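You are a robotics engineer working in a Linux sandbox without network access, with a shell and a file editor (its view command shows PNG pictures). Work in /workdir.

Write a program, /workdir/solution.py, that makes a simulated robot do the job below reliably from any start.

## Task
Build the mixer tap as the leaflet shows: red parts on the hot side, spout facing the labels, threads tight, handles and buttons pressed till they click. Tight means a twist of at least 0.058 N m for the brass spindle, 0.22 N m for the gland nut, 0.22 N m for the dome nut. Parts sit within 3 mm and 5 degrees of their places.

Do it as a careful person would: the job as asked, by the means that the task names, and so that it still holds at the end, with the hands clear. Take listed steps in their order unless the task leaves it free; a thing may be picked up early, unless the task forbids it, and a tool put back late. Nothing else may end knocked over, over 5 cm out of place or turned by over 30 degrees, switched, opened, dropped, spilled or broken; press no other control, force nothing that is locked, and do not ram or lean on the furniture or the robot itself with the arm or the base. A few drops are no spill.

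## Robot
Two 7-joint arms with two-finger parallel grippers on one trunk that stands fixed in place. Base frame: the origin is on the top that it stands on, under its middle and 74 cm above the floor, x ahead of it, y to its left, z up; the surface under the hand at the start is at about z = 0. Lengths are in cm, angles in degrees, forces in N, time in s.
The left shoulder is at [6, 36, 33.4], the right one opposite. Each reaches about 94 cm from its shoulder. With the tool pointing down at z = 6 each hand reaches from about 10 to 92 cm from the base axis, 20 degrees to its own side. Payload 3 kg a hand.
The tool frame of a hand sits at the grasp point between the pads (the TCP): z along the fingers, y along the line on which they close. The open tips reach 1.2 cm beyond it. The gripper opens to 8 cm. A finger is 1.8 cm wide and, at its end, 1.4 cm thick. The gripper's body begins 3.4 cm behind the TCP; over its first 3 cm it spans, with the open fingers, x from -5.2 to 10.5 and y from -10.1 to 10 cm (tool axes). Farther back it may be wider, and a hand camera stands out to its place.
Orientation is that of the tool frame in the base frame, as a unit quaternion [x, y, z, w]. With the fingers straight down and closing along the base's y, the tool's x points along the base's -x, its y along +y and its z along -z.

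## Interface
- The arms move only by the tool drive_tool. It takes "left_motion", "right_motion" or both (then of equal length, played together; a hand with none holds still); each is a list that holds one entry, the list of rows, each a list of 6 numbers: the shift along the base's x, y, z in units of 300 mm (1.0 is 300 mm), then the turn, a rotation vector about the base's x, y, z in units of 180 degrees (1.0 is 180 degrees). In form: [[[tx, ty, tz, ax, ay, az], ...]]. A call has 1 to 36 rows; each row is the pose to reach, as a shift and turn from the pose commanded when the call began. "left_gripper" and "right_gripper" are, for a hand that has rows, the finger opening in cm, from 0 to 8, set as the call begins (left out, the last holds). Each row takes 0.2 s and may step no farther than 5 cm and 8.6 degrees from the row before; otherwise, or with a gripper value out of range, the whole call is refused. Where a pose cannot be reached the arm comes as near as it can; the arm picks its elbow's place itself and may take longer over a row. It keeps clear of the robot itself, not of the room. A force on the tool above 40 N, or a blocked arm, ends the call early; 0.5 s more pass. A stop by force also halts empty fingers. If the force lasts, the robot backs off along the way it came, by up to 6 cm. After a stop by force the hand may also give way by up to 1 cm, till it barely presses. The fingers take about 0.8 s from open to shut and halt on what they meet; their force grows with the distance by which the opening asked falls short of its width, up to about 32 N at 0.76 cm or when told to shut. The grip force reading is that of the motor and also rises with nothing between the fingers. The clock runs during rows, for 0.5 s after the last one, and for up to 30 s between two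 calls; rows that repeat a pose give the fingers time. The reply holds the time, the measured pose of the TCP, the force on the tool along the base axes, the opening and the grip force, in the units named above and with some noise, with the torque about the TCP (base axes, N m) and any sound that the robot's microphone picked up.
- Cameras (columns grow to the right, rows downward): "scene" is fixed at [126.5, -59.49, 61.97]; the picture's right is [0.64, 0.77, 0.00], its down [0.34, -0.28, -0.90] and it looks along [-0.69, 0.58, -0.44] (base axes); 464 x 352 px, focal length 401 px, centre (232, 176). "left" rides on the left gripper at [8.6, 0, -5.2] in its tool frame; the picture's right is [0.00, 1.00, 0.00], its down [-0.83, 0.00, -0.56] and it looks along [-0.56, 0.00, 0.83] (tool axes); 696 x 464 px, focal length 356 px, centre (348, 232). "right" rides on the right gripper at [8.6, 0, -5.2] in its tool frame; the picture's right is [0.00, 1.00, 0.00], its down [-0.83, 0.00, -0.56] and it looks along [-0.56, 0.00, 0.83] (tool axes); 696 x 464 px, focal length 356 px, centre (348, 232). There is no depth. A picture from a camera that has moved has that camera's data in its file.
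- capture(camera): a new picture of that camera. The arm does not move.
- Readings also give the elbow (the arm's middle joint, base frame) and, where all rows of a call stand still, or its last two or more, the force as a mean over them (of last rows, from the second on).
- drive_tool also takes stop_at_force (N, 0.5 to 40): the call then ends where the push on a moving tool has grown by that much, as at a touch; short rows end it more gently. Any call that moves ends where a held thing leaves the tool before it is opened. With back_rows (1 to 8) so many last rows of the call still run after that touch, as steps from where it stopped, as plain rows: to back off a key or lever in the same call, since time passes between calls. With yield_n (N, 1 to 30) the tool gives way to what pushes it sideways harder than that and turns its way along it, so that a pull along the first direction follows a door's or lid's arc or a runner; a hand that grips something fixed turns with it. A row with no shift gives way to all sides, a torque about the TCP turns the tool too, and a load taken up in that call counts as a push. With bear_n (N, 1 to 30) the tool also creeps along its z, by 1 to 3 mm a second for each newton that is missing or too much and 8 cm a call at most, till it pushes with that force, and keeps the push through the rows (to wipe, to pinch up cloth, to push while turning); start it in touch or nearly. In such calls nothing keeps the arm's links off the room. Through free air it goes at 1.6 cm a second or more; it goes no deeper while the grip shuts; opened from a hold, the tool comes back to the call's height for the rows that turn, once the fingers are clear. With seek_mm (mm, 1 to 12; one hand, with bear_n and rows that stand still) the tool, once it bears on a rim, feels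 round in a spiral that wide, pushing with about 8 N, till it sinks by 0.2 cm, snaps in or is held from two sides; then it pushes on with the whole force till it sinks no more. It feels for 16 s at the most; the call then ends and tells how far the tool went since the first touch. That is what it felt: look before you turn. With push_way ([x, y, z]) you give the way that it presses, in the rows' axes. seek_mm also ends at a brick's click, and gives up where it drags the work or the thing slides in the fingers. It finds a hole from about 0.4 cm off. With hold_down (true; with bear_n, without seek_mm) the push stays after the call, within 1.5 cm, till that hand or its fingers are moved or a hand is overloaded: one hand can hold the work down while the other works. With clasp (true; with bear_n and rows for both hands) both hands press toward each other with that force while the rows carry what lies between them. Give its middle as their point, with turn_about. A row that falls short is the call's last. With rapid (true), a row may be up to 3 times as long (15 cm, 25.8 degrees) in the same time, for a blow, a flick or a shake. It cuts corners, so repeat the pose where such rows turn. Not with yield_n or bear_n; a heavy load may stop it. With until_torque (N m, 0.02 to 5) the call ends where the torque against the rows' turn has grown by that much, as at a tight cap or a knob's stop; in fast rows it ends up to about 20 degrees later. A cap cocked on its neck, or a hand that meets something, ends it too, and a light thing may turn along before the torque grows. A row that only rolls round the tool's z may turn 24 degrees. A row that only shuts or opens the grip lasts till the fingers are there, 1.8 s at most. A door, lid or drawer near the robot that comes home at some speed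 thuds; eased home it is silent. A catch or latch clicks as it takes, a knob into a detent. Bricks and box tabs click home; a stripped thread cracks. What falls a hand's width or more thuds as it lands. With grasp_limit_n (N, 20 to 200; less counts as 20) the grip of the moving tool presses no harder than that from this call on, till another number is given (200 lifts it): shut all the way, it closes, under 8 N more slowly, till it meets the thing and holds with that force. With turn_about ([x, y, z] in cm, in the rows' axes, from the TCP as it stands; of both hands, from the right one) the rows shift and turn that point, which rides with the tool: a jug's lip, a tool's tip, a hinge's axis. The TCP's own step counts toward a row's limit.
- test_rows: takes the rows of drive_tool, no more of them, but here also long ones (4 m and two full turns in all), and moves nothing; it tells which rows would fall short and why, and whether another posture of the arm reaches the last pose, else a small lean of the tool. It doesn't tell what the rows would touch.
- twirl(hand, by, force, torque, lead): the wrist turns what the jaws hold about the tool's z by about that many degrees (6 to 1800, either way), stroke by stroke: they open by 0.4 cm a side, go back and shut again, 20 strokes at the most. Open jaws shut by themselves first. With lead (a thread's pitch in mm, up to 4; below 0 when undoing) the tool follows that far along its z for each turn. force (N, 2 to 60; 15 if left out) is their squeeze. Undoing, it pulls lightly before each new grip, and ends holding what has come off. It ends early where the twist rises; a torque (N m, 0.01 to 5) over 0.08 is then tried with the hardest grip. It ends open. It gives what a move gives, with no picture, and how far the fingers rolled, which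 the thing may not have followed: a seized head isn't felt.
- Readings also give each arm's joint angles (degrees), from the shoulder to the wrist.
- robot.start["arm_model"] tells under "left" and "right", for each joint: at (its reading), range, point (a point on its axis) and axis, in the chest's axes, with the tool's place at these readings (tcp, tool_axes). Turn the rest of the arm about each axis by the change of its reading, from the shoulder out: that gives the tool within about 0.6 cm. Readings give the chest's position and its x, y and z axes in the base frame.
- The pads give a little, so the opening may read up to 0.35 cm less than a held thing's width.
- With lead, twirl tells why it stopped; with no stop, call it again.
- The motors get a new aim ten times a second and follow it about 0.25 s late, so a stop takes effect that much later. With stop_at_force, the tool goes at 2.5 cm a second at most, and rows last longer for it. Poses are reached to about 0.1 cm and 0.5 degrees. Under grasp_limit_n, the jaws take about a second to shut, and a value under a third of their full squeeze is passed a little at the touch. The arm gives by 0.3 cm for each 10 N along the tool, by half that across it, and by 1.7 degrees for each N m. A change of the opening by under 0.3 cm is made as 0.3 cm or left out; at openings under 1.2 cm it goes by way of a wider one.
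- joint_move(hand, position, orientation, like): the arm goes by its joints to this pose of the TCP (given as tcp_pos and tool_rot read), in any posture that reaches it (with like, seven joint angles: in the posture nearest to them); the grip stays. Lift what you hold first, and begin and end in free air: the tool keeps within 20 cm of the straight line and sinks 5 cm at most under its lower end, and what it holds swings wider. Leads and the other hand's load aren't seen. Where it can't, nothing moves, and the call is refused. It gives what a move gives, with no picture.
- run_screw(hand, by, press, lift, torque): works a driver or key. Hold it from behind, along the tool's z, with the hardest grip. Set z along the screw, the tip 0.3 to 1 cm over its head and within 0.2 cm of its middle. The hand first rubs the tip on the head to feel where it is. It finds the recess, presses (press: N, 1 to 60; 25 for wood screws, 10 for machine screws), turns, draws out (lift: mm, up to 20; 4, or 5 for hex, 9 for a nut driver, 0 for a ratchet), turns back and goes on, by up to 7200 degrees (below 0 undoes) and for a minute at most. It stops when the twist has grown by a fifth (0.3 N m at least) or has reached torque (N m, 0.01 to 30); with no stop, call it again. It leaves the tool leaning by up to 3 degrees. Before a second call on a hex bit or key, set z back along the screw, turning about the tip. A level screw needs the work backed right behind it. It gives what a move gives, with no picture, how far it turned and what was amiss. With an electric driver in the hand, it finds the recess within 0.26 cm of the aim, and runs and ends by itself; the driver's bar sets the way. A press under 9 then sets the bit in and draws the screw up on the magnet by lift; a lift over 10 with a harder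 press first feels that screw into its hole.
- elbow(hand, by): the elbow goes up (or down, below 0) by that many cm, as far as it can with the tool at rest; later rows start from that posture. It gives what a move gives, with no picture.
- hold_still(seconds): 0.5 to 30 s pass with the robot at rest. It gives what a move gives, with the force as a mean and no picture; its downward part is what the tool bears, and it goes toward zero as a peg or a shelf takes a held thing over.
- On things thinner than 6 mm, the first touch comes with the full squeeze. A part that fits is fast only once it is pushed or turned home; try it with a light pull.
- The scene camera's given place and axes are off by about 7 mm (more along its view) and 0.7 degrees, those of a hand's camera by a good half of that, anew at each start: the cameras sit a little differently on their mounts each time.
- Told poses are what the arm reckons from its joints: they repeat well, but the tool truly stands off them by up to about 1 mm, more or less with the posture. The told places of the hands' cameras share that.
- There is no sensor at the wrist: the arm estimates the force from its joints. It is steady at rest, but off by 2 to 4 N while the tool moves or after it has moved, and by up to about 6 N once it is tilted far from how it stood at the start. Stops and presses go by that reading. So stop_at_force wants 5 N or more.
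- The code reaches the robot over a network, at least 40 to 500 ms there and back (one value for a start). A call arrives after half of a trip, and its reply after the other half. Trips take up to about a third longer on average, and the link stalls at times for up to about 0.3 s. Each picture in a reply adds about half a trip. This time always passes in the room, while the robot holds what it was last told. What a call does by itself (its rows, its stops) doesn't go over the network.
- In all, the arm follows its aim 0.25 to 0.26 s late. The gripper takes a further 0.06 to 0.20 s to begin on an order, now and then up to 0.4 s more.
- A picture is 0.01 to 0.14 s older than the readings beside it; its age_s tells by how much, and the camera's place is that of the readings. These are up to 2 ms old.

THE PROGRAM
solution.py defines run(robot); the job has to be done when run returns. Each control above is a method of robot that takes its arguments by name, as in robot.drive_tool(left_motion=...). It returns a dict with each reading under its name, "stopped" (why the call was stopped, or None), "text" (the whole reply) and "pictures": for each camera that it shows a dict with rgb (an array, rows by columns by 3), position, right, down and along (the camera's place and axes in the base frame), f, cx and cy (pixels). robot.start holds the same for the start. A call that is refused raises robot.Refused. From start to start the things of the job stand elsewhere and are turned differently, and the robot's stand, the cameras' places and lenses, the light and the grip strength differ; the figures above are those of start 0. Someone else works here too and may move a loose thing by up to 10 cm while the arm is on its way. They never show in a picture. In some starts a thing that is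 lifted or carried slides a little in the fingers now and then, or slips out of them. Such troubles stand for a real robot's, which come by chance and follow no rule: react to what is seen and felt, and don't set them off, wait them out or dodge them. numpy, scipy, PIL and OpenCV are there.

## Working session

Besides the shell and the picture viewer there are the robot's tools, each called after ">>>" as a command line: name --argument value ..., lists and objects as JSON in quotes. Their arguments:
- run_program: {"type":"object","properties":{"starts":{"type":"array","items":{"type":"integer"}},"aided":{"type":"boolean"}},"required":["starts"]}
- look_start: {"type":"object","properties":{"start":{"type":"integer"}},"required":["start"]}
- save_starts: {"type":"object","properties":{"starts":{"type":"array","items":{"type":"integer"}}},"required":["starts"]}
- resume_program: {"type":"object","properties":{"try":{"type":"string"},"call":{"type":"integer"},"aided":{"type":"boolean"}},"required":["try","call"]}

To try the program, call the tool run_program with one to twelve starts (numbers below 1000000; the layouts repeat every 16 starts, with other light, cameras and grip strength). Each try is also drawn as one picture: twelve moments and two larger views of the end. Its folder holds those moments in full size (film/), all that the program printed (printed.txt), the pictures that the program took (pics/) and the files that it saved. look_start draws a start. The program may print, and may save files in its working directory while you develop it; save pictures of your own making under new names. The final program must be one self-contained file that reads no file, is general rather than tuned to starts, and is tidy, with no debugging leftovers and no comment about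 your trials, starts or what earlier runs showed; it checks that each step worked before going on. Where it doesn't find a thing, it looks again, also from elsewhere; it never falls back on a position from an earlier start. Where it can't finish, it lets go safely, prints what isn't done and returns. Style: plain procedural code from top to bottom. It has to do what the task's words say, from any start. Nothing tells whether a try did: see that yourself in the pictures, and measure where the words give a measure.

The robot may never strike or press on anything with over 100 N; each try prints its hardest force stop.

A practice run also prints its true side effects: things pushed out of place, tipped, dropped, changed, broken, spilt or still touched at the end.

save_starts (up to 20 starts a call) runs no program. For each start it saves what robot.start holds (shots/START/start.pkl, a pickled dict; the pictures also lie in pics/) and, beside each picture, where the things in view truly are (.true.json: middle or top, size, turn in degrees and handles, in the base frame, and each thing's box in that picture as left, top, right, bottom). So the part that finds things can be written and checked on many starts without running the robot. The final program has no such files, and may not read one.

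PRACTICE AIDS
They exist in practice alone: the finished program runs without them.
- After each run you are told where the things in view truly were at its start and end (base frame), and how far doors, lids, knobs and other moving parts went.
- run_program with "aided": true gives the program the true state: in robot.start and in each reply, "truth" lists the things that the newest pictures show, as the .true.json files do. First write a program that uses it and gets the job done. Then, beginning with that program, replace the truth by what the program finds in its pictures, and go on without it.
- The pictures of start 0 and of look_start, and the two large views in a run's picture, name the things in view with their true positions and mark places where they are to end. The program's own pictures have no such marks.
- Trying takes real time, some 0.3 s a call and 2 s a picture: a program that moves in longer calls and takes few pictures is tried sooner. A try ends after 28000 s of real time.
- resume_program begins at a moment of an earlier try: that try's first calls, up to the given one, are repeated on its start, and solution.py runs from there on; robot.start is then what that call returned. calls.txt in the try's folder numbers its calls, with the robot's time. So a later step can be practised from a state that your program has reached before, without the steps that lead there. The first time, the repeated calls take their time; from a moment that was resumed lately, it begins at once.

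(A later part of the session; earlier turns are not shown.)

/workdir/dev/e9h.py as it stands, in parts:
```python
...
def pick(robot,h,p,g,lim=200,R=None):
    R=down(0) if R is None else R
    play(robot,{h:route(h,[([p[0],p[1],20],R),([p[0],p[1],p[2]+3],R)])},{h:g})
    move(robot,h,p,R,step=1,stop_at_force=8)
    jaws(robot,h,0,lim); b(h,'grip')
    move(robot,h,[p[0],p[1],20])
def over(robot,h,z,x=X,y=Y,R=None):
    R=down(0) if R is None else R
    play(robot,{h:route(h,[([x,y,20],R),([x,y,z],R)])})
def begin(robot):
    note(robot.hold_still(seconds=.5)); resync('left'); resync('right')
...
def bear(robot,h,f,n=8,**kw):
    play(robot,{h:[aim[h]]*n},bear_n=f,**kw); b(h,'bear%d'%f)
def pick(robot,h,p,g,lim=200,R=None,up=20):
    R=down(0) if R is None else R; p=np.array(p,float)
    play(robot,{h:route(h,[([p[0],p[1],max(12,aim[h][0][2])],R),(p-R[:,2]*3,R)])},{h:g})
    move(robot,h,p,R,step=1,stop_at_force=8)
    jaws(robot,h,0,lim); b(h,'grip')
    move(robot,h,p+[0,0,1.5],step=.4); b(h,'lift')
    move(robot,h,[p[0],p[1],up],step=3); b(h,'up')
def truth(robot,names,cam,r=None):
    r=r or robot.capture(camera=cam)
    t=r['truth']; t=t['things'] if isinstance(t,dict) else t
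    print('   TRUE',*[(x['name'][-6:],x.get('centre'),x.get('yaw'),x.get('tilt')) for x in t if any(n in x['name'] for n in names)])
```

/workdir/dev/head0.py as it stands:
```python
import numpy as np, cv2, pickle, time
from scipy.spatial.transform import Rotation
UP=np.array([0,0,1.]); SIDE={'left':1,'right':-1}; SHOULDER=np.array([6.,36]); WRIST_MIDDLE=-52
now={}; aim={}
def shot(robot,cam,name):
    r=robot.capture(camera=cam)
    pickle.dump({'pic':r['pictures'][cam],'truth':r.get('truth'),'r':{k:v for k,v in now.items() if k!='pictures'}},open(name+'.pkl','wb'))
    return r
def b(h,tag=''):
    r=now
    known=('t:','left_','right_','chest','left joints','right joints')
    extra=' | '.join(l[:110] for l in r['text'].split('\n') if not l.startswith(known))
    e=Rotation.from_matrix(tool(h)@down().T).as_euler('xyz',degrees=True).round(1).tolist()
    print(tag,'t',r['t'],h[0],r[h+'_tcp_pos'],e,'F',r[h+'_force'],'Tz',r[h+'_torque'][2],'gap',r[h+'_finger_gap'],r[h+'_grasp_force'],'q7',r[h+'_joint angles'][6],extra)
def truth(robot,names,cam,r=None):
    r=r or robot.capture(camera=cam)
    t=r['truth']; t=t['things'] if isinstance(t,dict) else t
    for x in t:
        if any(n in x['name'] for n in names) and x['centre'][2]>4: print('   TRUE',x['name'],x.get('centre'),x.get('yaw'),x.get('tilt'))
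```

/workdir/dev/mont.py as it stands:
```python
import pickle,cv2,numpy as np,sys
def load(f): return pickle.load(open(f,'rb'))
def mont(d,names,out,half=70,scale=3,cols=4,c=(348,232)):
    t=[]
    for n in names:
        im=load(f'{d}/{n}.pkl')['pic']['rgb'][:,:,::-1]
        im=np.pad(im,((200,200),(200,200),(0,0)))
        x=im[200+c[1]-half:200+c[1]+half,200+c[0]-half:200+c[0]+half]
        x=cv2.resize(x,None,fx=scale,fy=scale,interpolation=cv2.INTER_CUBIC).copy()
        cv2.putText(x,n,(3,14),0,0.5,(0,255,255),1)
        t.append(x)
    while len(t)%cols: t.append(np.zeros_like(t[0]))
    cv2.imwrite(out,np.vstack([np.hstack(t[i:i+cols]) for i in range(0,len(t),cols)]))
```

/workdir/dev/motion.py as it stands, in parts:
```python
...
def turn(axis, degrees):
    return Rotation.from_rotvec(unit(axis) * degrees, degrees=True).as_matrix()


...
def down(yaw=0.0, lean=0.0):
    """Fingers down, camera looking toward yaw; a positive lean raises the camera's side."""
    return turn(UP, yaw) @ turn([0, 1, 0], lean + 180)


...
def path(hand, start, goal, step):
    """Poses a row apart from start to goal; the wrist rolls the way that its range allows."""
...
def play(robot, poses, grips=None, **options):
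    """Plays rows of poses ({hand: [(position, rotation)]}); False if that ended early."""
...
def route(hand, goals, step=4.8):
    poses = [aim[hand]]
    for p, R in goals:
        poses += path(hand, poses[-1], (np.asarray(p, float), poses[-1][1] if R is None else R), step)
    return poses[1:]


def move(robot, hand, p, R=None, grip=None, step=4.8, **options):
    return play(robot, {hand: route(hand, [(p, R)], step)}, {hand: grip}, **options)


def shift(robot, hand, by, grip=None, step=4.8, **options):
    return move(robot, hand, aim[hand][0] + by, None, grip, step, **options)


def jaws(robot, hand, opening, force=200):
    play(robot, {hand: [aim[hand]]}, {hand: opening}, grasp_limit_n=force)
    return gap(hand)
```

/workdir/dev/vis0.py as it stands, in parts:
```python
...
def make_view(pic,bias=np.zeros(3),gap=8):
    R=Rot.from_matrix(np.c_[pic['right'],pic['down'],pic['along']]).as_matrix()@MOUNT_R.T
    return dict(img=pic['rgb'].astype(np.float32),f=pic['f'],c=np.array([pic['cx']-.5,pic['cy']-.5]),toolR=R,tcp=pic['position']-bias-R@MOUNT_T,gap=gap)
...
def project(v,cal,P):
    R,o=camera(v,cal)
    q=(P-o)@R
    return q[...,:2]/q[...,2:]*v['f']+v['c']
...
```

View /workdir/v/a.png

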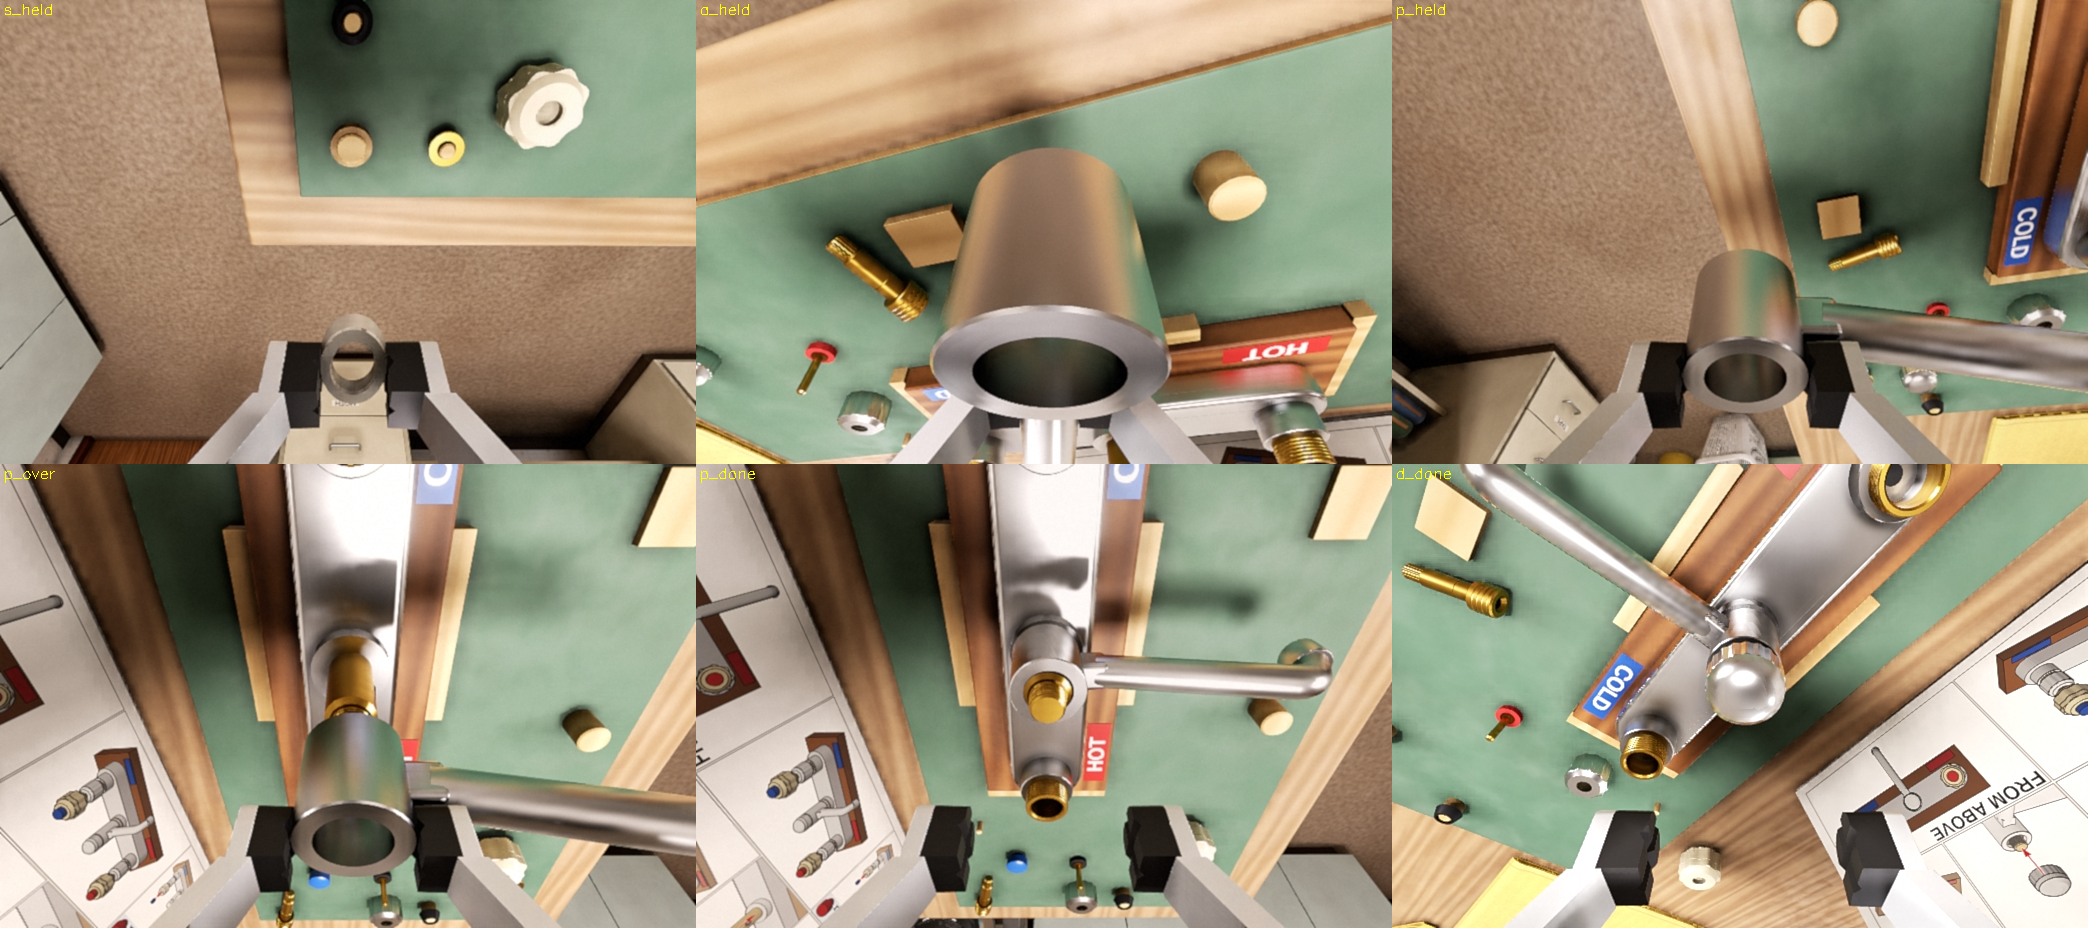

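>>> run_program --starts '[0]' --aided true

```text
start 0: the program ran to its end; ended at 45 s after 25 calls; force stops 0; side effects: none; picture: runs/016_start0/film.png
truly, at the start (base frame, cm): red jumper valve middle [59.3, 18.1, 2.5], turned -21.0 degrees; brass washer middle [67.0, -28.5, 2.2], turned 90.0 degrees; cone packing middle [59.5, -35.0, 2.3], turned 90.0 degrees; black jumper valve middle [53.9, -28.5, 2.5], turned 155.0 degrees; brass washer middle [67.0, 26.5, 2.2], turned 90.0 degrees; cone packing middle [59.5, 33.0, 2.3], turned 90.0 degrees; spout seal middle [67.0, -35.0, 2.2], turned 90.0 degrees; swivel spout middle [65.7, 0.1, 2.9], turned -105.0 degrees; brass spindle middle [43.5, -34.1, 1.7], turned 168.0 degrees; gland nut middle [54.5, -34.5, 2.0], turned -150.0 degrees; fluted handle middle [64.0, -23.3, 2.6], turned 96.0 degrees; red index button middle [71.4, 19.7, 1.7], turned 177.0 degrees; brass spindle middle [65.6, 9.6, 1.7], turned 110.0 degrees; gland nut middle [51.3, 19.6, 2.0], turned 91.0 degrees; fluted handle middle [34.9, 25.2, 1.7], turned -141.0 degrees; blue index button middle [47.4, -27.7, 1.7], turned 146.0 degrees
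truly, at the end (base frame, cm): red jumper valve middle [59.3, 18.1, 2.5], turned -21.0 degrees; brass washer middle [67.0, -28.5, 2.2], turned 90.0 degrees; cone packing middle [59.5, -35.0, 2.3], turned 90.0 degrees; black jumper valve middle [53.9, -28.5, 2.5], turned 155.0 degrees; brass washer middle [67.0, 26.5, 2.2], turned 90.0 degrees; cone packing middle [59.5, 33.0, 2.3], turned 90.0 degrees; spout seal middle [50.5, -1.0, 9.6], turned 135.0 degrees; swivel spout middle [65.7, 0.1, 2.9], turned -105.0 degrees; brass spindle middle [43.5, -34.1, 1.7], turned 168.0 degrees; gland nut middle [54.5, -34.5, 2.0], turned -150.0 degrees; fluted handle middle [64.0, -23.3, 2.6], turned 96.0 degrees; red index button middle [71.4, 19.7, 1.7], turned 177.0 degrees; brass spindle middle [65.6, 9.6, 1.7], turned 110.0 degrees; gland nut middle [51.3, 19.6, 2.0], turned 91.0 degrees; fluted handle middle [34.9, 25.2, 1.7], turned -141.0 degrees; blue index button middle [47.4, -27.7, 1.7], turned 146.0 degrees
grip t 9.4 r [67.02, -35.05, 2.61] [0.0, 0.1, 0.1] F [-0.7, -0.7, 1.4] Tz 0.02 gap 3.55 10.8 q7 1.6 
lift t 10.5 r [67.05, -35.04, 3.57] [0.0, 0.0, 0.1] F [0.3, -1.0, -0.6] Tz -0.14 gap 3.23 0.8 q7 1.6 stopped in row 3 (right hand): the held thing left the tool; the commanded pose is now the measured one
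up t 12.0 r [66.96, -35.01, 14.99] [0.0, 0.0, 0.1] F [0.5, -0.6, -0.6] Tz -0.05 gap 3.23 1.0 q7 1.4 
   TRUE ('t seal', [67.0, -35.0, 14.2], 90.0, 4)
   TRUE ('t seal', [50.5, -1.0, 11.4], 135.0, 4)
in t 17.8 r [50.57, -0.96, 10.41] [-0.0, -0.1, 44.8] F [1.4, 0.8, 2.3] Tz 0.14 gap 3.55 10.8 q7 1.9 stopped in row 8 (right hand): the force on the tool changed by as much as was asked; the commanded pose now l
   TRUE ('t seal', [50.5, -1.0, 9.6], 135.0, 4)
   TRUE ('t seal', [50.5, -1.0, 9.6], 135.0, 4)
back t 27.5 r [50.54, -0.96, 18.47] [0.1, 0.3, -147.6] F [0.2, -0.5, 0.6] Tz 0.01 gap 5.04 0.0 q7 -161.1 
forth t 30.8 r [50.61, -1.02, 18.52] [0.2, 0.1, -70.5] F [0.0, -0.2, 0.7] Tz -0.03 gap 5.04 0.1 q7 109.8 
back t 33.9 r [50.53, -1.04, 18.68] [0.1, 0.2, -147.6] F [-0.2, 0.1, 0.1] Tz 0.13 gap 5.04 0.1 q7 -161.8 
forth t 37.1 r [50.55, -1.01, 18.47] [-0.0, -0.2, -70.4] F [1.0, -0.6, -0.3] Tz -0.03 gap 5.04 0.0 q7 109.8 
back t 40.2 r [50.53, -1.05, 18.7] [-0.1, 0.0, -147.4] F [-0.7, -0.9, -0.5] Tz 0.08 gap 5.04 0.0 q7 -162.3 
forth t 43.4 r [50.5, -0.96, 18.48] [-0.0, -0.2, -70.5] F [0.4, -0.4, -0.1] Tz 0.05 gap 5.04 0.0 q7 109.7 
back t 44.8 r [50.48, -0.93, 18.47] [0.1, 0.0, -8.9] F [-0.2, -0.5, -0.6] Tz 0.01 gap 5.04 0.0 q7 50.1 stopped in row 4 (right hand): the torque grew by the amount asked; the commanded pose is now the measured one
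row 1 steps farther than a row can; nothing moved
row 1 steps farther than a row can; nothing moved
```

```bash
cd /workdir; head -8 runs/016_start0/printed.txt | cut -c1-200; python - <<'E'
import sys; sys.path.insert(0,'dev')
from mont import *
mont('runs/016_start0',['s_held','s_over','s_in','s_done'],'v/a.png',half=140,scale=1.6,c=(348,320))
E
```

```text
grip t 9.4 r [67.02, -35.05, 2.61] [0.0, 0.1, 0.1] F [-0.7, -0.7, 1.4] Tz 0.02 gap 3.55 10.8 q7 1.6 
lift t 10.5 r [67.05, -35.04, 3.57] [0.0, 0.0, 0.1] F [0.3, -1.0, -0.6] Tz -0.14 gap 3.23 0.8 q7 1.6 stopped in row 3 (right hand): the held thing left the tool; the commanded pose is now the measured
up t 12.0 r [66.96, -35.01, 14.99] [0.0, 0.0, 0.1] F [0.5, -0.6, -0.6] Tz -0.05 gap 3.23 1.0 q7 1.4 
   TRUE ('t seal', [67.0, -35.0, 14.2], 90.0, 4)
   TRUE ('t seal', [50.5, -1.0, 11.4], 135.0, 4)
in t 17.8 r [50.57, -0.96, 10.41] [-0.0, -0.1, 44.8] F [1.4, 0.8, 2.3] Tz 0.14 gap 3.55 10.8 q7 1.9 stopped in row 8 (right hand): the force on the tool changed by as much as was asked; the commanded 
   TRUE ('t seal', [50.5, -1.0, 9.6], 135.0, 4)
   TRUE ('t seal', [50.5, -1.0, 9.6], 135.0, 4)
```

View /workdir/v/a.png

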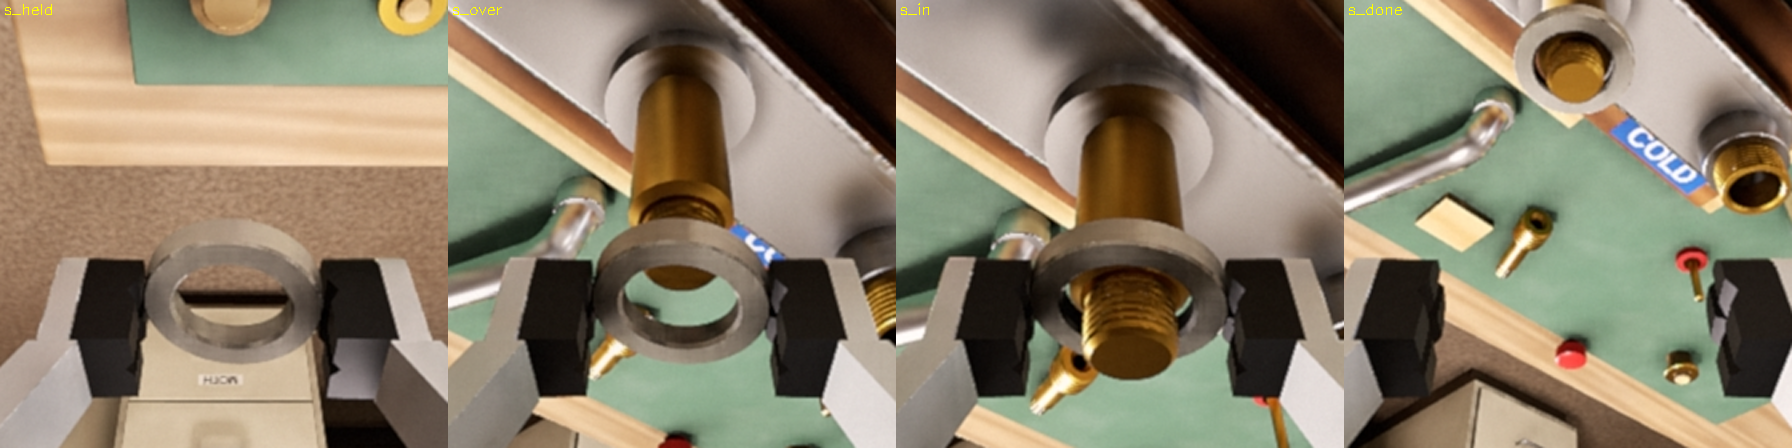

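```bash
cd /workdir; cat > dev/e12.py <<'E'
def run(robot):
    begin(robot); h='right'; X,Y=50.5,-1.0
    move(robot,'left',[50,40,35])
    play(robot,{h:route(h,[([67,-35,12],down(0)),([67,-35,5],down(0))])},{h:5})
    move(robot,h,[67,-35,2.6],step=1,stop_at_force=8); jaws(robot,h,3.25)
    move(robot,h,[67,-35,4],step=.4)
    move(robot,h,[67,-35,15],step=3)
    over(robot,h,12.2,X,Y,down(45)); truth(robot,['seal'],h)
    shift(robot,h,[0,0,-4.4],step=.3,stop_at_force=6); b(h,'in'); truth(robot,['seal'],h)
    bear(robot,h,10,seek_mm=3); truth(robot,['seal'],h,shot(robot,h,'s_in'))
    jaws(robot,h,5); shift(robot,h,[0,0,8]); truth(robot,['seal'],h,shot(robot,h,'s_done'))
    pick(robot,h,[47.4,-27.7,2.8],4)
    over(robot,h,7,64,-23.3); truth(robot,['blue'],h)
    shift(robot,h,[0,0,-3],step=.3,stop_at_force=6); b(h,'in'); truth(robot,['blue'],h)
    bear(robot,h,25); truth(robot,['blue'],h)
    jaws(robot,h,4); shift(robot,h,[0,0,2]); jaws(robot,h,0);truth(robot,['blue'],h)
    shift(robot,h,[0,0,-3],step=.3,stop_at_force=6); b(h,'in')
    for f in (10,18,28): bear(robot,h,f); truth(robot,['blue'],h)
    shift(robot,h,[0,0,6]); shot(robot,h,'b_done')
    open('log.txt','w').write(LOG)
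LOG=''
def print(*a):
    global LOG; LOG+=' '.join(map(str,a))+'\n'
E
cat dev/head0.py dev/motion.py dev/e9h.py dev/e12.py > solution.py
```

```text
(no output)
```

>>> run_program --starts '[0,32]' --aided true

```text
start 0: the program ran to its end; ended at 61 s after 40 calls; force stops 0; side effects: none; picture: runs/017_start0/film.png
truly, at the start (base frame, cm): red jumper valve middle [59.3, 18.1, 2.5], turned -21.0 degrees; brass washer middle [67.0, -28.5, 2.2], turned 90.0 degrees; cone packing middle [59.5, -35.0, 2.3], turned 90.0 degrees; black jumper valve middle [53.9, -28.5, 2.5], turned 155.0 degrees; brass washer middle [67.0, 26.5, 2.2], turned 90.0 degrees; cone packing middle [59.5, 33.0, 2.3], turned 90.0 degrees; spout seal middle [67.0, -35.0, 2.2], turned 90.0 degrees; swivel spout middle [65.7, 0.1, 2.9], turned -105.0 degrees; brass spindle middle [43.5, -34.1, 1.7], turned 168.0 degrees; gland nut middle [54.5, -34.5, 2.0], turned -150.0 degrees; fluted handle middle [64.0, -23.3, 2.6], turned 96.0 degrees; red index button middle [71.4, 19.7, 1.7], turned 177.0 degrees; brass spindle middle [65.6, 9.6, 1.7], turned 110.0 degrees; gland nut middle [51.3, 19.6, 2.0], turned 91.0 degrees; fluted handle middle [34.9, 25.2, 1.7], turned -141.0 degrees; blue index button middle [47.4, -27.7, 1.7], turned 146.0 degrees
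truly, at the end (base frame, cm): red jumper valve middle [59.3, 18.1, 2.5], turned -21.0 degrees; brass washer middle [67.0, -28.5, 2.2], turned 90.0 degrees; cone packing middle [59.5, -35.0, 2.3], turned 90.0 degrees; black jumper valve middle [53.9, -28.5, 2.5], turned 155.0 degrees; brass washer middle [67.0, 26.5, 2.2], turned 90.0 degrees; cone packing middle [59.5, 33.0, 2.3], turned 90.0 degrees; spout seal middle [50.5, -1.1, 9.3], turned 134.0 degrees; swivel spout middle [65.7, 0.1, 2.9], turned -105.0 degrees; brass spindle middle [43.5, -34.1, 1.7], turned 168.0 degrees; gland nut middle [54.5, -34.5, 2.0], turned -150.0 degrees; fluted handle middle [64.2, -23.2, 2.6], turned 96.0 degrees; red index button middle [71.4, 19.7, 1.7], turned 177.0 degrees; brass spindle middle [65.6, 9.6, 1.7], turned 110.0 degrees; gland nut middle [51.3, 19.6, 2.0], turned 91.0 degrees; fluted handle middle [34.9, 25.2, 1.7], turned -141.0 degrees; blue index button middle [64.2, -23.2, 4.5], turned 146.0 degrees

start 32: the program ran to its end; ended at 71 s after 40 calls; force stops 0; side effects: none; picture: runs/017_start32/film.png
truly, at the start (base frame, cm): red jumper valve middle [59.3, 18.1, 2.5], turned -21.0 degrees; brass washer middle [67.0, -28.5, 2.2], turned 90.0 degrees; cone packing middle [59.5, -35.0, 2.3], turned 90.0 degrees; black jumper valve middle [53.9, -28.5, 2.5], turned 155.0 degrees; brass washer middle [67.0, 26.5, 2.2], turned 90.0 degrees; cone packing middle [59.5, 33.0, 2.3], turned 90.0 degrees; spout seal middle [67.0, -35.0, 2.2], turned 90.0 degrees; swivel spout middle [65.7, 0.1, 2.9], turned -105.0 degrees; brass spindle middle [43.5, -34.2, 1.7], turned 168.0 degrees; gland nut middle [54.5, -34.5, 2.0], turned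 -150.0 degrees; fluted handle middle [64.0, -23.3, 2.6], turned 96.0 degrees; red index button middle [71.4, 19.7, 1.7], turned 177.0 degrees; brass spindle middle [65.6, 9.6, 1.7], turned 110.0 degrees; gland nut middle [51.3, 19.6, 2.0], turned 91.0 degrees; fluted handle middle [34.9, 25.2, 1.7], turned -141.0 degrees; blue index button middle [47.4, -27.7, 1.7], turned 146.0 degrees
truly, at the end (base frame, cm): red jumper valve middle [59.3, 18.1, 2.5], turned -21.0 degrees; brass washer middle [67.0, -28.5, 2.2], turned 90.0 degrees; cone packing middle [59.5, -35.0, 2.3], turned 90.0 degrees; black jumper valve middle [53.9, -28.5, 2.5], turned 155.0 degrees; brass washer middle [67.0, 26.5, 2.2], turned 90.0 degrees; cone packing middle [59.5, 33.0, 2.3], turned 90.0 degrees; swivel spout middle [65.7, 0.1, 2.9], turned -105.0 degrees; brass spindle middle [43.5, -34.2, 1.7], turned 168.0 degrees; gland nut middle [54.5, -34.5, 2.0], turned -150.0 degrees; fluted handle middle [64.3, -23.3, 2.6], turned 97.0 degrees; red index button middle [71.4, 19.7, 1.7], turned 177.0 degrees; brass spindle middle [65.6, 9.6, 1.7], turned 110.0 degrees; fluted handle middle [34.9, 25.2, 1.7], turned -141.0 degrees; blue index button middle [64.3, -23.3, 4.5], turned 146.0 degrees; dome nut middle [61.0, 27.8, 1.9], turned -60.0 degrees; tap board middle [55.5, -1.0, 1.6], turned 90.0 degrees
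```

```bash
cd /workdir; cat runs/017_start{0,32}/log.txt | sed 's/the force on the tool changed.*//'| cut -c1-250
```

```text
   TRUE ('t seal', [50.4, -1.0, 11.5], 135.0, 1)
in t 16.6 r [50.51, -0.99, 10.35] [-0.2, 0.1, 45.0] F [1.1, 0.0, 1.0] Tz 0.01 gap 3.55 11.1 q7 1.9 stopped in row 8 (right hand): 
   TRUE ('t seal', [50.5, -1.0, 9.6], 135.0, 1)
bear10 t 26.4 r [50.51, -0.99, 9.61] [-0.3, -0.4, 44.6] F [1.1, -0.6, -0.4] Tz 0.06 gap 3.53 10.6 q7 2.9 the right tool went since the first touch: [0.0, 0.0, -0.71] | stopped in row 8 (right hand): it sank and bears again, or is held from two sides;
   TRUE ('t seal', [50.4, -1.1, 9.3], 134.0, 1)
   TRUE ('t seal', [50.4, -1.1, 9.3], 134.0, 1)
grip t 35.3 r [47.37, -27.66, 2.8] [0.0, -0.3, -0.1] F [0.0, 1.5, 0.8] Tz 0.02 gap 2.08 32.0 q7 16.2 
lift t 36.8 r [47.38, -27.69, 4.29] [0.0, -0.2, -0.1] F [0.0, 0.1, -0.7] Tz 0.02 gap 2.08 32.1 q7 15.7 
up t 38.7 r [47.36, -27.66, 19.96] [0.0, -0.2, -0.1] F [-0.1, -0.3, -0.6] Tz -0.1 gap 2.08 32.4 q7 10.4 
   TRUE ('button', [64.0, -23.3, 5.8], 146.0, 0)
in t 43.2 r [64.0, -23.25, 5.77] [-0.1, -0.1, -0.2] F [-0.3, -0.6, 1.2] Tz 0.0 gap 2.08 31.6 q7 16.3 stopped in row 6 (right hand): 
   TRUE ('button', [64.0, -23.3, 4.6], 146.0, 0)
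bear25 t 45.8 r [64.08, -23.26, 5.54] [-0.1, -0.3, -0.2] F [-9.5, -2.1, 24.9] Tz 0.02 gap 2.08 32.3 q7 16.4 heard: snap
   TRUE ('button', [64.1, -23.3, 4.5], 146.0, 1)
   TRUE ('button', [64.0, -23.3, 4.5], 146.0, 0)
in t 52.0 r [64.0, -23.27, 6.47] [-0.1, 0.1, -0.1] F [-0.7, -1.1, 2.2] Tz -0.02 gap 0.0 25.1 q7 16.1 stopped in row 3 (right hand): 
bear10 t 54.3 r [64.03, -23.27, 6.47] [-0.1, -0.0, -0.1] F [-4.2, -1.7, 9.7] Tz -0.02 gap 0.0 25.2 q7 16.1 
   TRUE ('button', [64.1, -23.3, 4.5], 146.0, 0)
bear18 t 57.0 r [64.07, -23.27, 6.45] [-0.1, -0.0, -0.1] F [-7.6, -2.4, 18.6] Tz -0.03 gap 0.0 25.2 q7 16.1 
   TRUE ('button', [64.1, -23.2, 4.5], 146.0, 0)
bear28 t 59.6 r [64.11, -23.26, 6.44] [-0.1, -0.1, -0.1] F [-10.3, -1.9, 26.6] Tz -0.03 gap 0.0 25.1 q7 16.0 
   TRUE ('button', [64.2, -23.2, 4.5], 146.0, 0)
   TRUE ('t seal', [50.5, -1.0, 11.6], 135.0, 2)
in t 18.6 r [50.48, -0.93, 10.29] [-0.3, -0.2, 45.0] F [1.9, -0.3, 1.0] Tz -0.11 gap 3.54 12.4 q7 2.0 stopped in row 9 (right hand): 
   TRUE ('t seal', [50.5, -0.9, 9.7], 135.0, 3)
bear10 t 32.6 r [50.51, -0.94, 9.73] [-0.5, -0.0, 43.5] F [-1.1, -1.4, 2.3] Tz 0.01 gap 3.54 12.7 q7 3.8 the right tool went since the first touch: [0.0, -0.01, -0.51] | stopped in row 8 (right hand): it sank and bears again, or is held from two side
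   TRUE ('t seal', [50.4, -1.0, 9.3], 134.0, 4)
   TRUE ('t seal', [50.4, -1.0, 9.3], 134.0, 4)
grip t 42.3 r [47.38, -27.66, 2.83] [0.2, -0.2, 0.1] F [0.3, 0.4, 1.8] Tz -0.08 gap 2.05 37.3 q7 14.9 
lift t 43.9 r [47.34, -27.72, 4.3] [0.1, -0.1, 0.1] F [0.9, 1.3, -0.2] Tz -0.24 gap 2.05 37.0 q7 14.4 
up t 45.9 r [47.35, -27.7, 19.99] [0.0, 0.0, 0.1] F [0.0, -0.1, 0.3] Tz -0.13 gap 2.05 36.7 q7 10.1 
   TRUE ('button', [64.0, -23.2, 5.9], 146.0, 1)
in t 50.7 r [63.99, -23.32, 5.77] [0.0, 0.0, 0.1] F [0.9, 0.1, -0.3] Tz 0.01 gap 2.05 36.9 q7 15.5 stopped in row 6 (right hand): 
   TRUE ('button', [64.0, -23.2, 4.6], 146.0, 1)
bear25 t 53.6 r [64.19, -23.29, 5.61] [0.2, -0.3, 0.1] F [-7.2, -1.0, 24.4] Tz 0.04 gap 2.05 36.7 q7 15.3 heard: snap
   TRUE ('button', [64.2, -23.2, 4.5], 146.0, 2)
   TRUE ('button', [64.1, -23.3, 4.5], 146.0, 0)
in t 60.3 r [64.02, -23.31, 6.44] [0.1, 0.1, 0.1] F [-1.4, -0.3, 2.7] Tz -0.11 gap 0.0 28.3 q7 15.2 stopped in row 2 (right hand): 
bear10 t 62.7 r [64.05, -23.31, 6.44] [0.1, 0.1, 0.1] F [-4.7, -1.0, 10.9] Tz -0.11 gap 0.0 28.5 q7 15.2 
   TRUE ('button', [64.2, -23.3, 4.5], 146.0, 0)
bear18 t 65.7 r [64.08, -23.31, 6.43] [0.1, -0.1, 0.1] F [-5.8, -0.8, 18.7] Tz -0.14 gap 0.0 28.7 q7 15.2 
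   TRUE ('button', [64.2, -23.3, 4.5], 146.0, 0)
bear28 t 68.6 r [64.16, -23.28, 6.44] [0.1, -0.0, 0.1] F [-9.3, -1.8, 27.6] Tz -0.14 gap 0.0 28.9 q7 15.2 
   TRUE ('button', [64.3, -23.3, 4.5], 146.0, 1)
```

```bash
cd /workdir; python - <<'E'
s=open('dev/e12.py').read()
a=s.index("    bear(robot,h,10,seek"); b=s.index("    open('log")
s=s[:a]+"""    jaws(robot,h,5); move(robot,h,[X,Y,11.6]); jaws(robot,h,2.5); truth(robot,['seal'],h)
    move(robot,h,[X,Y,7.0],step=.4,stop_at_force=25); b(h,'push'); truth(robot,['seal'],h,shot(robot,h,'s_in'))
    bear(robot,h,25,n=10); truth(robot,['seal'],h)
    shift(robot,h,[0,0,8]); truth(robot,['seal'],h,shot(robot,h,'s_done'))
    F=Rotation.from_rotvec([-.013,-.056,0]).as_matrix()@turn(UP,165); o=np.array([72.03,-1.58,.93])
    pick(robot,h,o+F@[0,0,4.1],4.6,200,F@down(90))
    over(robot,h,15.6,X,Y,down(90)); truth(robot,['spout'],h,shot(robot,h,'p_over'))
    shift(robot,h,[0,0,-6.4],step=.3,stop_at_force=6); b(h,'in'); truth(robot,['spout','seal'],h)
    bear(robot,h,15); truth(robot,['spout','seal'],h)
    jaws(robot,h,4.6); shift(robot,h,[0,0,8]); truth(robot,['spout','seal','body'],h,shot(robot,h,'p_done'))
"""+s[b:]
open('dev/e12.py','w').write(s)
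E
cat dev/head0.py dev/motion.py dev/e9h.py dev/e12.py > solution.py
```

```text
(no output)
```

>>> run_program --starts '[0,32]' --aided true

```text
start 0: the program ran to its end; ended at 60 s after 37 calls; force stops 0; side effects: none; picture: runs/018_start0/film.png
truly, at the start (base frame, cm): red jumper valve middle [59.3, 18.1, 2.5], turned -21.0 degrees; brass washer middle [67.0, -28.5, 2.2], turned 90.0 degrees; cone packing middle [59.5, -35.0, 2.3], turned 90.0 degrees; black jumper valve middle [53.9, -28.5, 2.5], turned 155.0 degrees; brass washer middle [67.0, 26.5, 2.2], turned 90.0 degrees; cone packing middle [59.5, 33.0, 2.3], turned 90.0 degrees; spout seal middle [67.0, -35.0, 2.2], turned 90.0 degrees; swivel spout middle [65.7, 0.1, 2.9], turned -105.0 degrees; brass spindle middle [43.5, -34.1, 1.7], turned 168.0 degrees; gland nut middle [54.5, -34.5, 2.0], turned -150.0 degrees; fluted handle middle [64.0, -23.3, 2.6], turned 96.0 degrees; red index button middle [71.4, 19.7, 1.7], turned 177.0 degrees; brass spindle middle [65.6, 9.6, 1.7], turned 110.0 degrees; gland nut middle [51.3, 19.6, 2.0], turned 91.0 degrees; fluted handle middle [34.9, 25.2, 1.7], turned -141.0 degrees; blue index button middle [47.4, -27.7, 1.7], turned 146.0 degrees
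truly, at the end (base frame, cm): red jumper valve middle [59.3, 18.1, 2.5], turned -21.0 degrees; brass washer middle [67.0, -28.5, 2.2], turned 90.0 degrees; cone packing middle [59.5, -35.0, 2.3], turned 90.0 degrees; black jumper valve middle [53.9, -28.5, 2.5], turned 155.0 degrees; brass washer middle [67.0, 26.5, 2.2], turned 90.0 degrees; cone packing middle [59.5, 33.0, 2.3], turned 90.0 degrees; spout seal middle [50.6, -0.9, 6.0], turned 135.0 degrees; swivel spout middle [57.0, -1.0, 8.2], turned 90.0 degrees; brass spindle middle [43.5, -34.1, 1.7], turned 168.0 degrees; gland nut middle [54.5, -34.5, 2.0], turned -150.0 degrees; fluted handle middle [64.0, -23.3, 2.6], turned 96.0 degrees; red index button middle [71.4, 19.7, 1.7], turned 177.0 degrees; brass spindle middle [65.6, 9.6, 1.7], turned 110.0 degrees; gland nut middle [51.3, 19.6, 2.0], turned 91.0 degrees; fluted handle middle [34.9, 25.2, 1.7], turned -141.0 degrees; blue index button middle [47.4, -27.7, 1.7], turned 146.0 degrees

start 32: the program ran to its end; ended at 66 s after 37 calls; force stops 0; side effects: none; picture: runs/018_start32/film.png
truly, at the start (base frame, cm): red jumper valve middle [59.3, 18.1, 2.5], turned -21.0 degrees; brass washer middle [67.0, -28.5, 2.2], turned 90.0 degrees; cone packing middle [59.5, -35.0, 2.3], turned 90.0 degrees; black jumper valve middle [53.9, -28.5, 2.5], turned 155.0 degrees; brass washer middle [67.0, 26.5, 2.2], turned 90.0 degrees; cone packing middle [59.5, 33.0, 2.3], turned 90.0 degrees; spout seal middle [67.0, -35.0, 2.2], turned 90.0 degrees; swivel spout middle [65.7, 0.1, 2.9], turned -105.0 degrees; brass spindle middle [43.5, -34.2, 1.7], turned 168.0 degrees; gland nut middle [54.5, -34.5, 2.0], turned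 -150.0 degrees; fluted handle middle [64.0, -23.3, 2.6], turned 96.0 degrees; red index button middle [71.4, 19.7, 1.7], turned 177.0 degrees; brass spindle middle [65.6, 9.6, 1.7], turned 110.0 degrees; gland nut middle [51.3, 19.6, 2.0], turned 91.0 degrees; fluted handle middle [34.9, 25.2, 1.7], turned -141.0 degrees; blue index button middle [47.4, -27.7, 1.7], turned 146.0 degrees
truly, at the end (base frame, cm): red jumper valve middle [59.3, 18.1, 2.5], turned -21.0 degrees; brass washer middle [67.0, -28.5, 2.2], turned 90.0 degrees; cone packing middle [59.5, -35.0, 2.3], turned 90.0 degrees; black jumper valve middle [53.9, -28.5, 2.5], turned 155.0 degrees; brass washer middle [67.0, 26.5, 2.2], turned 90.0 degrees; cone packing middle [59.5, 33.0, 2.3], turned 90.0 degrees; spout seal middle [50.6, -0.9, 6.0], turned 135.0 degrees; swivel spout middle [57.0, -0.9, 8.2], turned 91.0 degrees; brass spindle middle [43.5, -34.2, 1.7], turned 168.0 degrees; gland nut middle [54.5, -34.5, 2.0], turned -150.0 degrees; fluted handle middle [64.0, -23.3, 2.6], turned 96.0 degrees; red index button middle [71.4, 19.7, 1.7], turned 177.0 degrees; brass spindle middle [65.6, 9.6, 1.7], turned 110.0 degrees; gland nut middle [51.3, 19.6, 2.0], turned 91.0 degrees; fluted handle middle [34.9, 25.2, 1.7], turned -141.0 degrees; blue index button middle [47.4, -27.7, 1.7], turned 146.0 degrees
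```

```bash
cd /workdir; cat runs/018_start{0,32}/log.txt | sed 's/the force on the tool changed.*//'| cut -c1-200
```

```text
   TRUE ('t seal', [50.5, -1.0, 11.5], 135.0, 4)
in t 16.5 r [50.53, -0.95, 10.28] [-0.1, -0.1, 45.0] F [0.6, 0.5, 0.9] Tz 0.05 gap 3.55 10.9 q7 1.8 stopped in row 9 (right hand): 
   TRUE ('t seal', [50.5, -0.9, 9.5], 135.0, 4)
   TRUE ('t seal', [50.5, -1.0, 9.5], 135.0, 4)
push t 23.5 r [50.56, -1.0, 7.76] [-0.1, -0.2, 45.1] F [-3.6, -3.5, 15.3] Tz -0.07 gap 2.54 0.4 q7 2.8 
   TRUE ('t seal', [50.6, -0.9, 6.3], 135.0, 0)
bear25 t 26.5 r [50.56, -1.0, 7.4] [0.0, -0.3, 45.1] F [-6.0, -4.6, 24.2] Tz -0.06 gap 2.54 0.0 q7 2.8 
   TRUE ('t seal', [50.6, -0.9, 5.9], 135.0, 0)
   TRUE ('t seal', [50.6, -0.9, 6.0], 135.0, 0)
grip t 39.0 r [71.7, -1.52, 5.08] [3.3, 0.4, -105.0] F [-0.6, -0.6, 0.3] Tz 0.04 gap 3.49 32.0 q7 -205.2 
lift t 40.5 r [71.76, -1.54, 6.53] [3.4, 0.3, -105.0] F [0.3, -1.0, -2.2] Tz 0.05 gap 3.49 32.3 q7 -205.3 
up t 42.3 r [71.77, -1.54, 19.99] [3.3, 0.4, -105.1] F [1.0, 0.4, -1.7] Tz -0.02 gap 3.49 31.5 q7 -208.3 
   TRUE ('t seal', [50.6, -0.9, 6.0], 135.0, 0) (' spout', [56.9, -0.9, 13.8], 90.0, 1)
in t 53.2 r [50.5, -0.97, 10.28] [0.1, -0.1, 89.8] F [-0.9, -0.2, 0.9] Tz 0.08 gap 3.49 32.1 q7 -38.0 stopped in row 20 (right hand): 
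   TRUE ('t seal', [50.6, -0.9, 6.0], 135.0, 0) (' spout', [57.0, -1.0, 8.4], 90.0, 0)
bear15 t 55.9 r [50.52, -0.96, 10.27] [0.0, -0.2, 89.8] F [-5.4, -3.9, 14.8] Tz 0.06 gap 3.49 32.1 q7 -37.9 
   TRUE ('t seal', [50.6, -0.9, 5.9], 135.0, 0) (' spout', [57.0, -0.9, 8.4], 90.0, 0)
   TRUE ('t seal', [50.6, -0.9, 6.0], 135.0, 0) (' spout', [57.0, -1.0, 8.2], 90.0, 2)
   TRUE ('t seal', [50.5, -1.0, 11.5], 135.0, 2)
in t 17.9 r [50.52, -0.96, 10.32] [-0.2, -0.2, 44.9] F [1.7, 0.5, 1.2] Tz -0.1 gap 3.54 12.8 q7 1.9 stopped in row 9 (right hand): 
   TRUE ('t seal', [50.5, -0.9, 9.6], 135.0, 3)
   TRUE ('t seal', [50.5, -0.9, 9.6], 135.0, 3)
push t 25.9 r [50.54, -1.01, 7.7] [-0.2, -0.3, 44.9] F [-3.1, -1.7, 14.8] Tz -0.02 gap 2.46 0.4 q7 3.1 
   TRUE ('t seal', [50.6, -1.0, 6.3], 135.0, 0)
bear25 t 29.2 r [50.56, -1.0, 7.4] [0.0, -0.3, 44.9] F [-7.0, -4.4, 24.1] Tz 0.02 gap 2.46 1.2 q7 2.9 
   TRUE ('t seal', [50.6, -1.0, 5.9], 135.0, 0)
   TRUE ('t seal', [50.6, -0.9, 6.0], 135.0, 0)
grip t 42.8 r [71.83, -1.55, 5.05] [3.6, 0.1, -104.8] F [-2.4, -1.0, 1.4] Tz -0.08 gap 3.48 37.0 q7 -205.3 
lift t 44.6 r [71.8, -1.52, 6.5] [3.3, 0.2, -104.8] F [0.0, 0.7, -1.3] Tz -0.1 gap 3.48 37.7 q7 -205.7 
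up t 46.4 r [71.84, -1.58, 20.03] [3.1, 0.3, -104.9] F [-0.5, 0.7, 0.6] Tz -0.16 gap 3.48 36.9 q7 -208.7 
   TRUE ('t seal', [50.6, -0.9, 6.0], 135.0, 0) (' spout', [57.0, -0.9, 13.8], 91.0, 1)
in t 57.8 r [50.5, -1.03, 10.32] [-0.1, 0.1, 90.2] F [-0.2, -1.3, 0.5] Tz -0.02 gap 3.48 36.9 q7 -38.1 stopped in row 20 (right hand): 
   TRUE ('t seal', [50.6, -0.9, 6.0], 135.0, 0) (' spout', [57.0, -0.9, 8.5], 91.0, 1)
bear15 t 60.7 r [50.55, -1.04, 10.27] [-0.2, 0.0, 90.3] F [-4.1, -6.8, 13.8] Tz -0.02 gap 3.48 37.2 q7 -38.2 
   TRUE ('t seal', [50.6, -0.9, 6.0], 135.0, 0) (' spout', [57.0, -0.9, 8.4], 91.0, 0)
   TRUE ('t seal', [50.6, -0.9, 6.0], 135.0, 0) (' spout', [57.0, -0.9, 8.2], 91.0, 2)
```

```bash
cd /workdir; cat > dev/data.py <<'E'
import pickle,glob,numpy as np
def things(d):
    t=d.get('truth') or []
    return t['things'] if isinstance(t,dict) else t
def truth_of(folder):
    out=[]
    for f in sorted(glob.glob(folder+'/*.pkl')):
        for q in things(pickle.load(open(f,'rb'))):
            if 'centre' in q and not any(q['name']==o['name'] and np.linalg.norm(np.subtract(q['centre'],o['centre']))<1 for o in out): out.append(q)
    return out
E
cat > dev/c1.py <<'E'
import sys; sys.path.insert(0,'dev')
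from vis0 import *
from data import *
names=['red jumper','black jumper','red index','blue index','brass washer','cone','spout seal','gland','fluted','dome','brass spindle']
rows=[]
for s in (0,1,2,3,4,6,12,13):
    T=truth_of(f'runs/013_start{s}'); V=[make_view(pickle.load(open(f'runs/013_start{s}/s{h}{k}.pkl','rb'))['pic']) for h in 'rl' for k in range(4)]
    row=[]
    for n in names:
        q=[t for t in T if t['name'].startswith(n)]
        c=[]
        for t in q[:1]:
            for v in V:
                uv=project(v,np.zeros(6),np.array(t['centre']))
                if 20<uv[0]<676 and 15<uv[1]<330: c.append(cv2.getRectSubPix(v['img'],(80,80),tuple(uv)))
        c=(c+[np.zeros((80,80,3))]*2)[:2]
        row.append(np.hstack(c))
    rows.append(np.hstack(row))
cv2.imwrite('v/a.png',np.vstack(rows)[:,:,::-1])
E
python dev/c1.py
```

```text
[ WARN:0@0.670] global loadsave.cpp:1063 imwrite_ Unsupported depth image for selected encoder is fallbacked to CV_8U.
```

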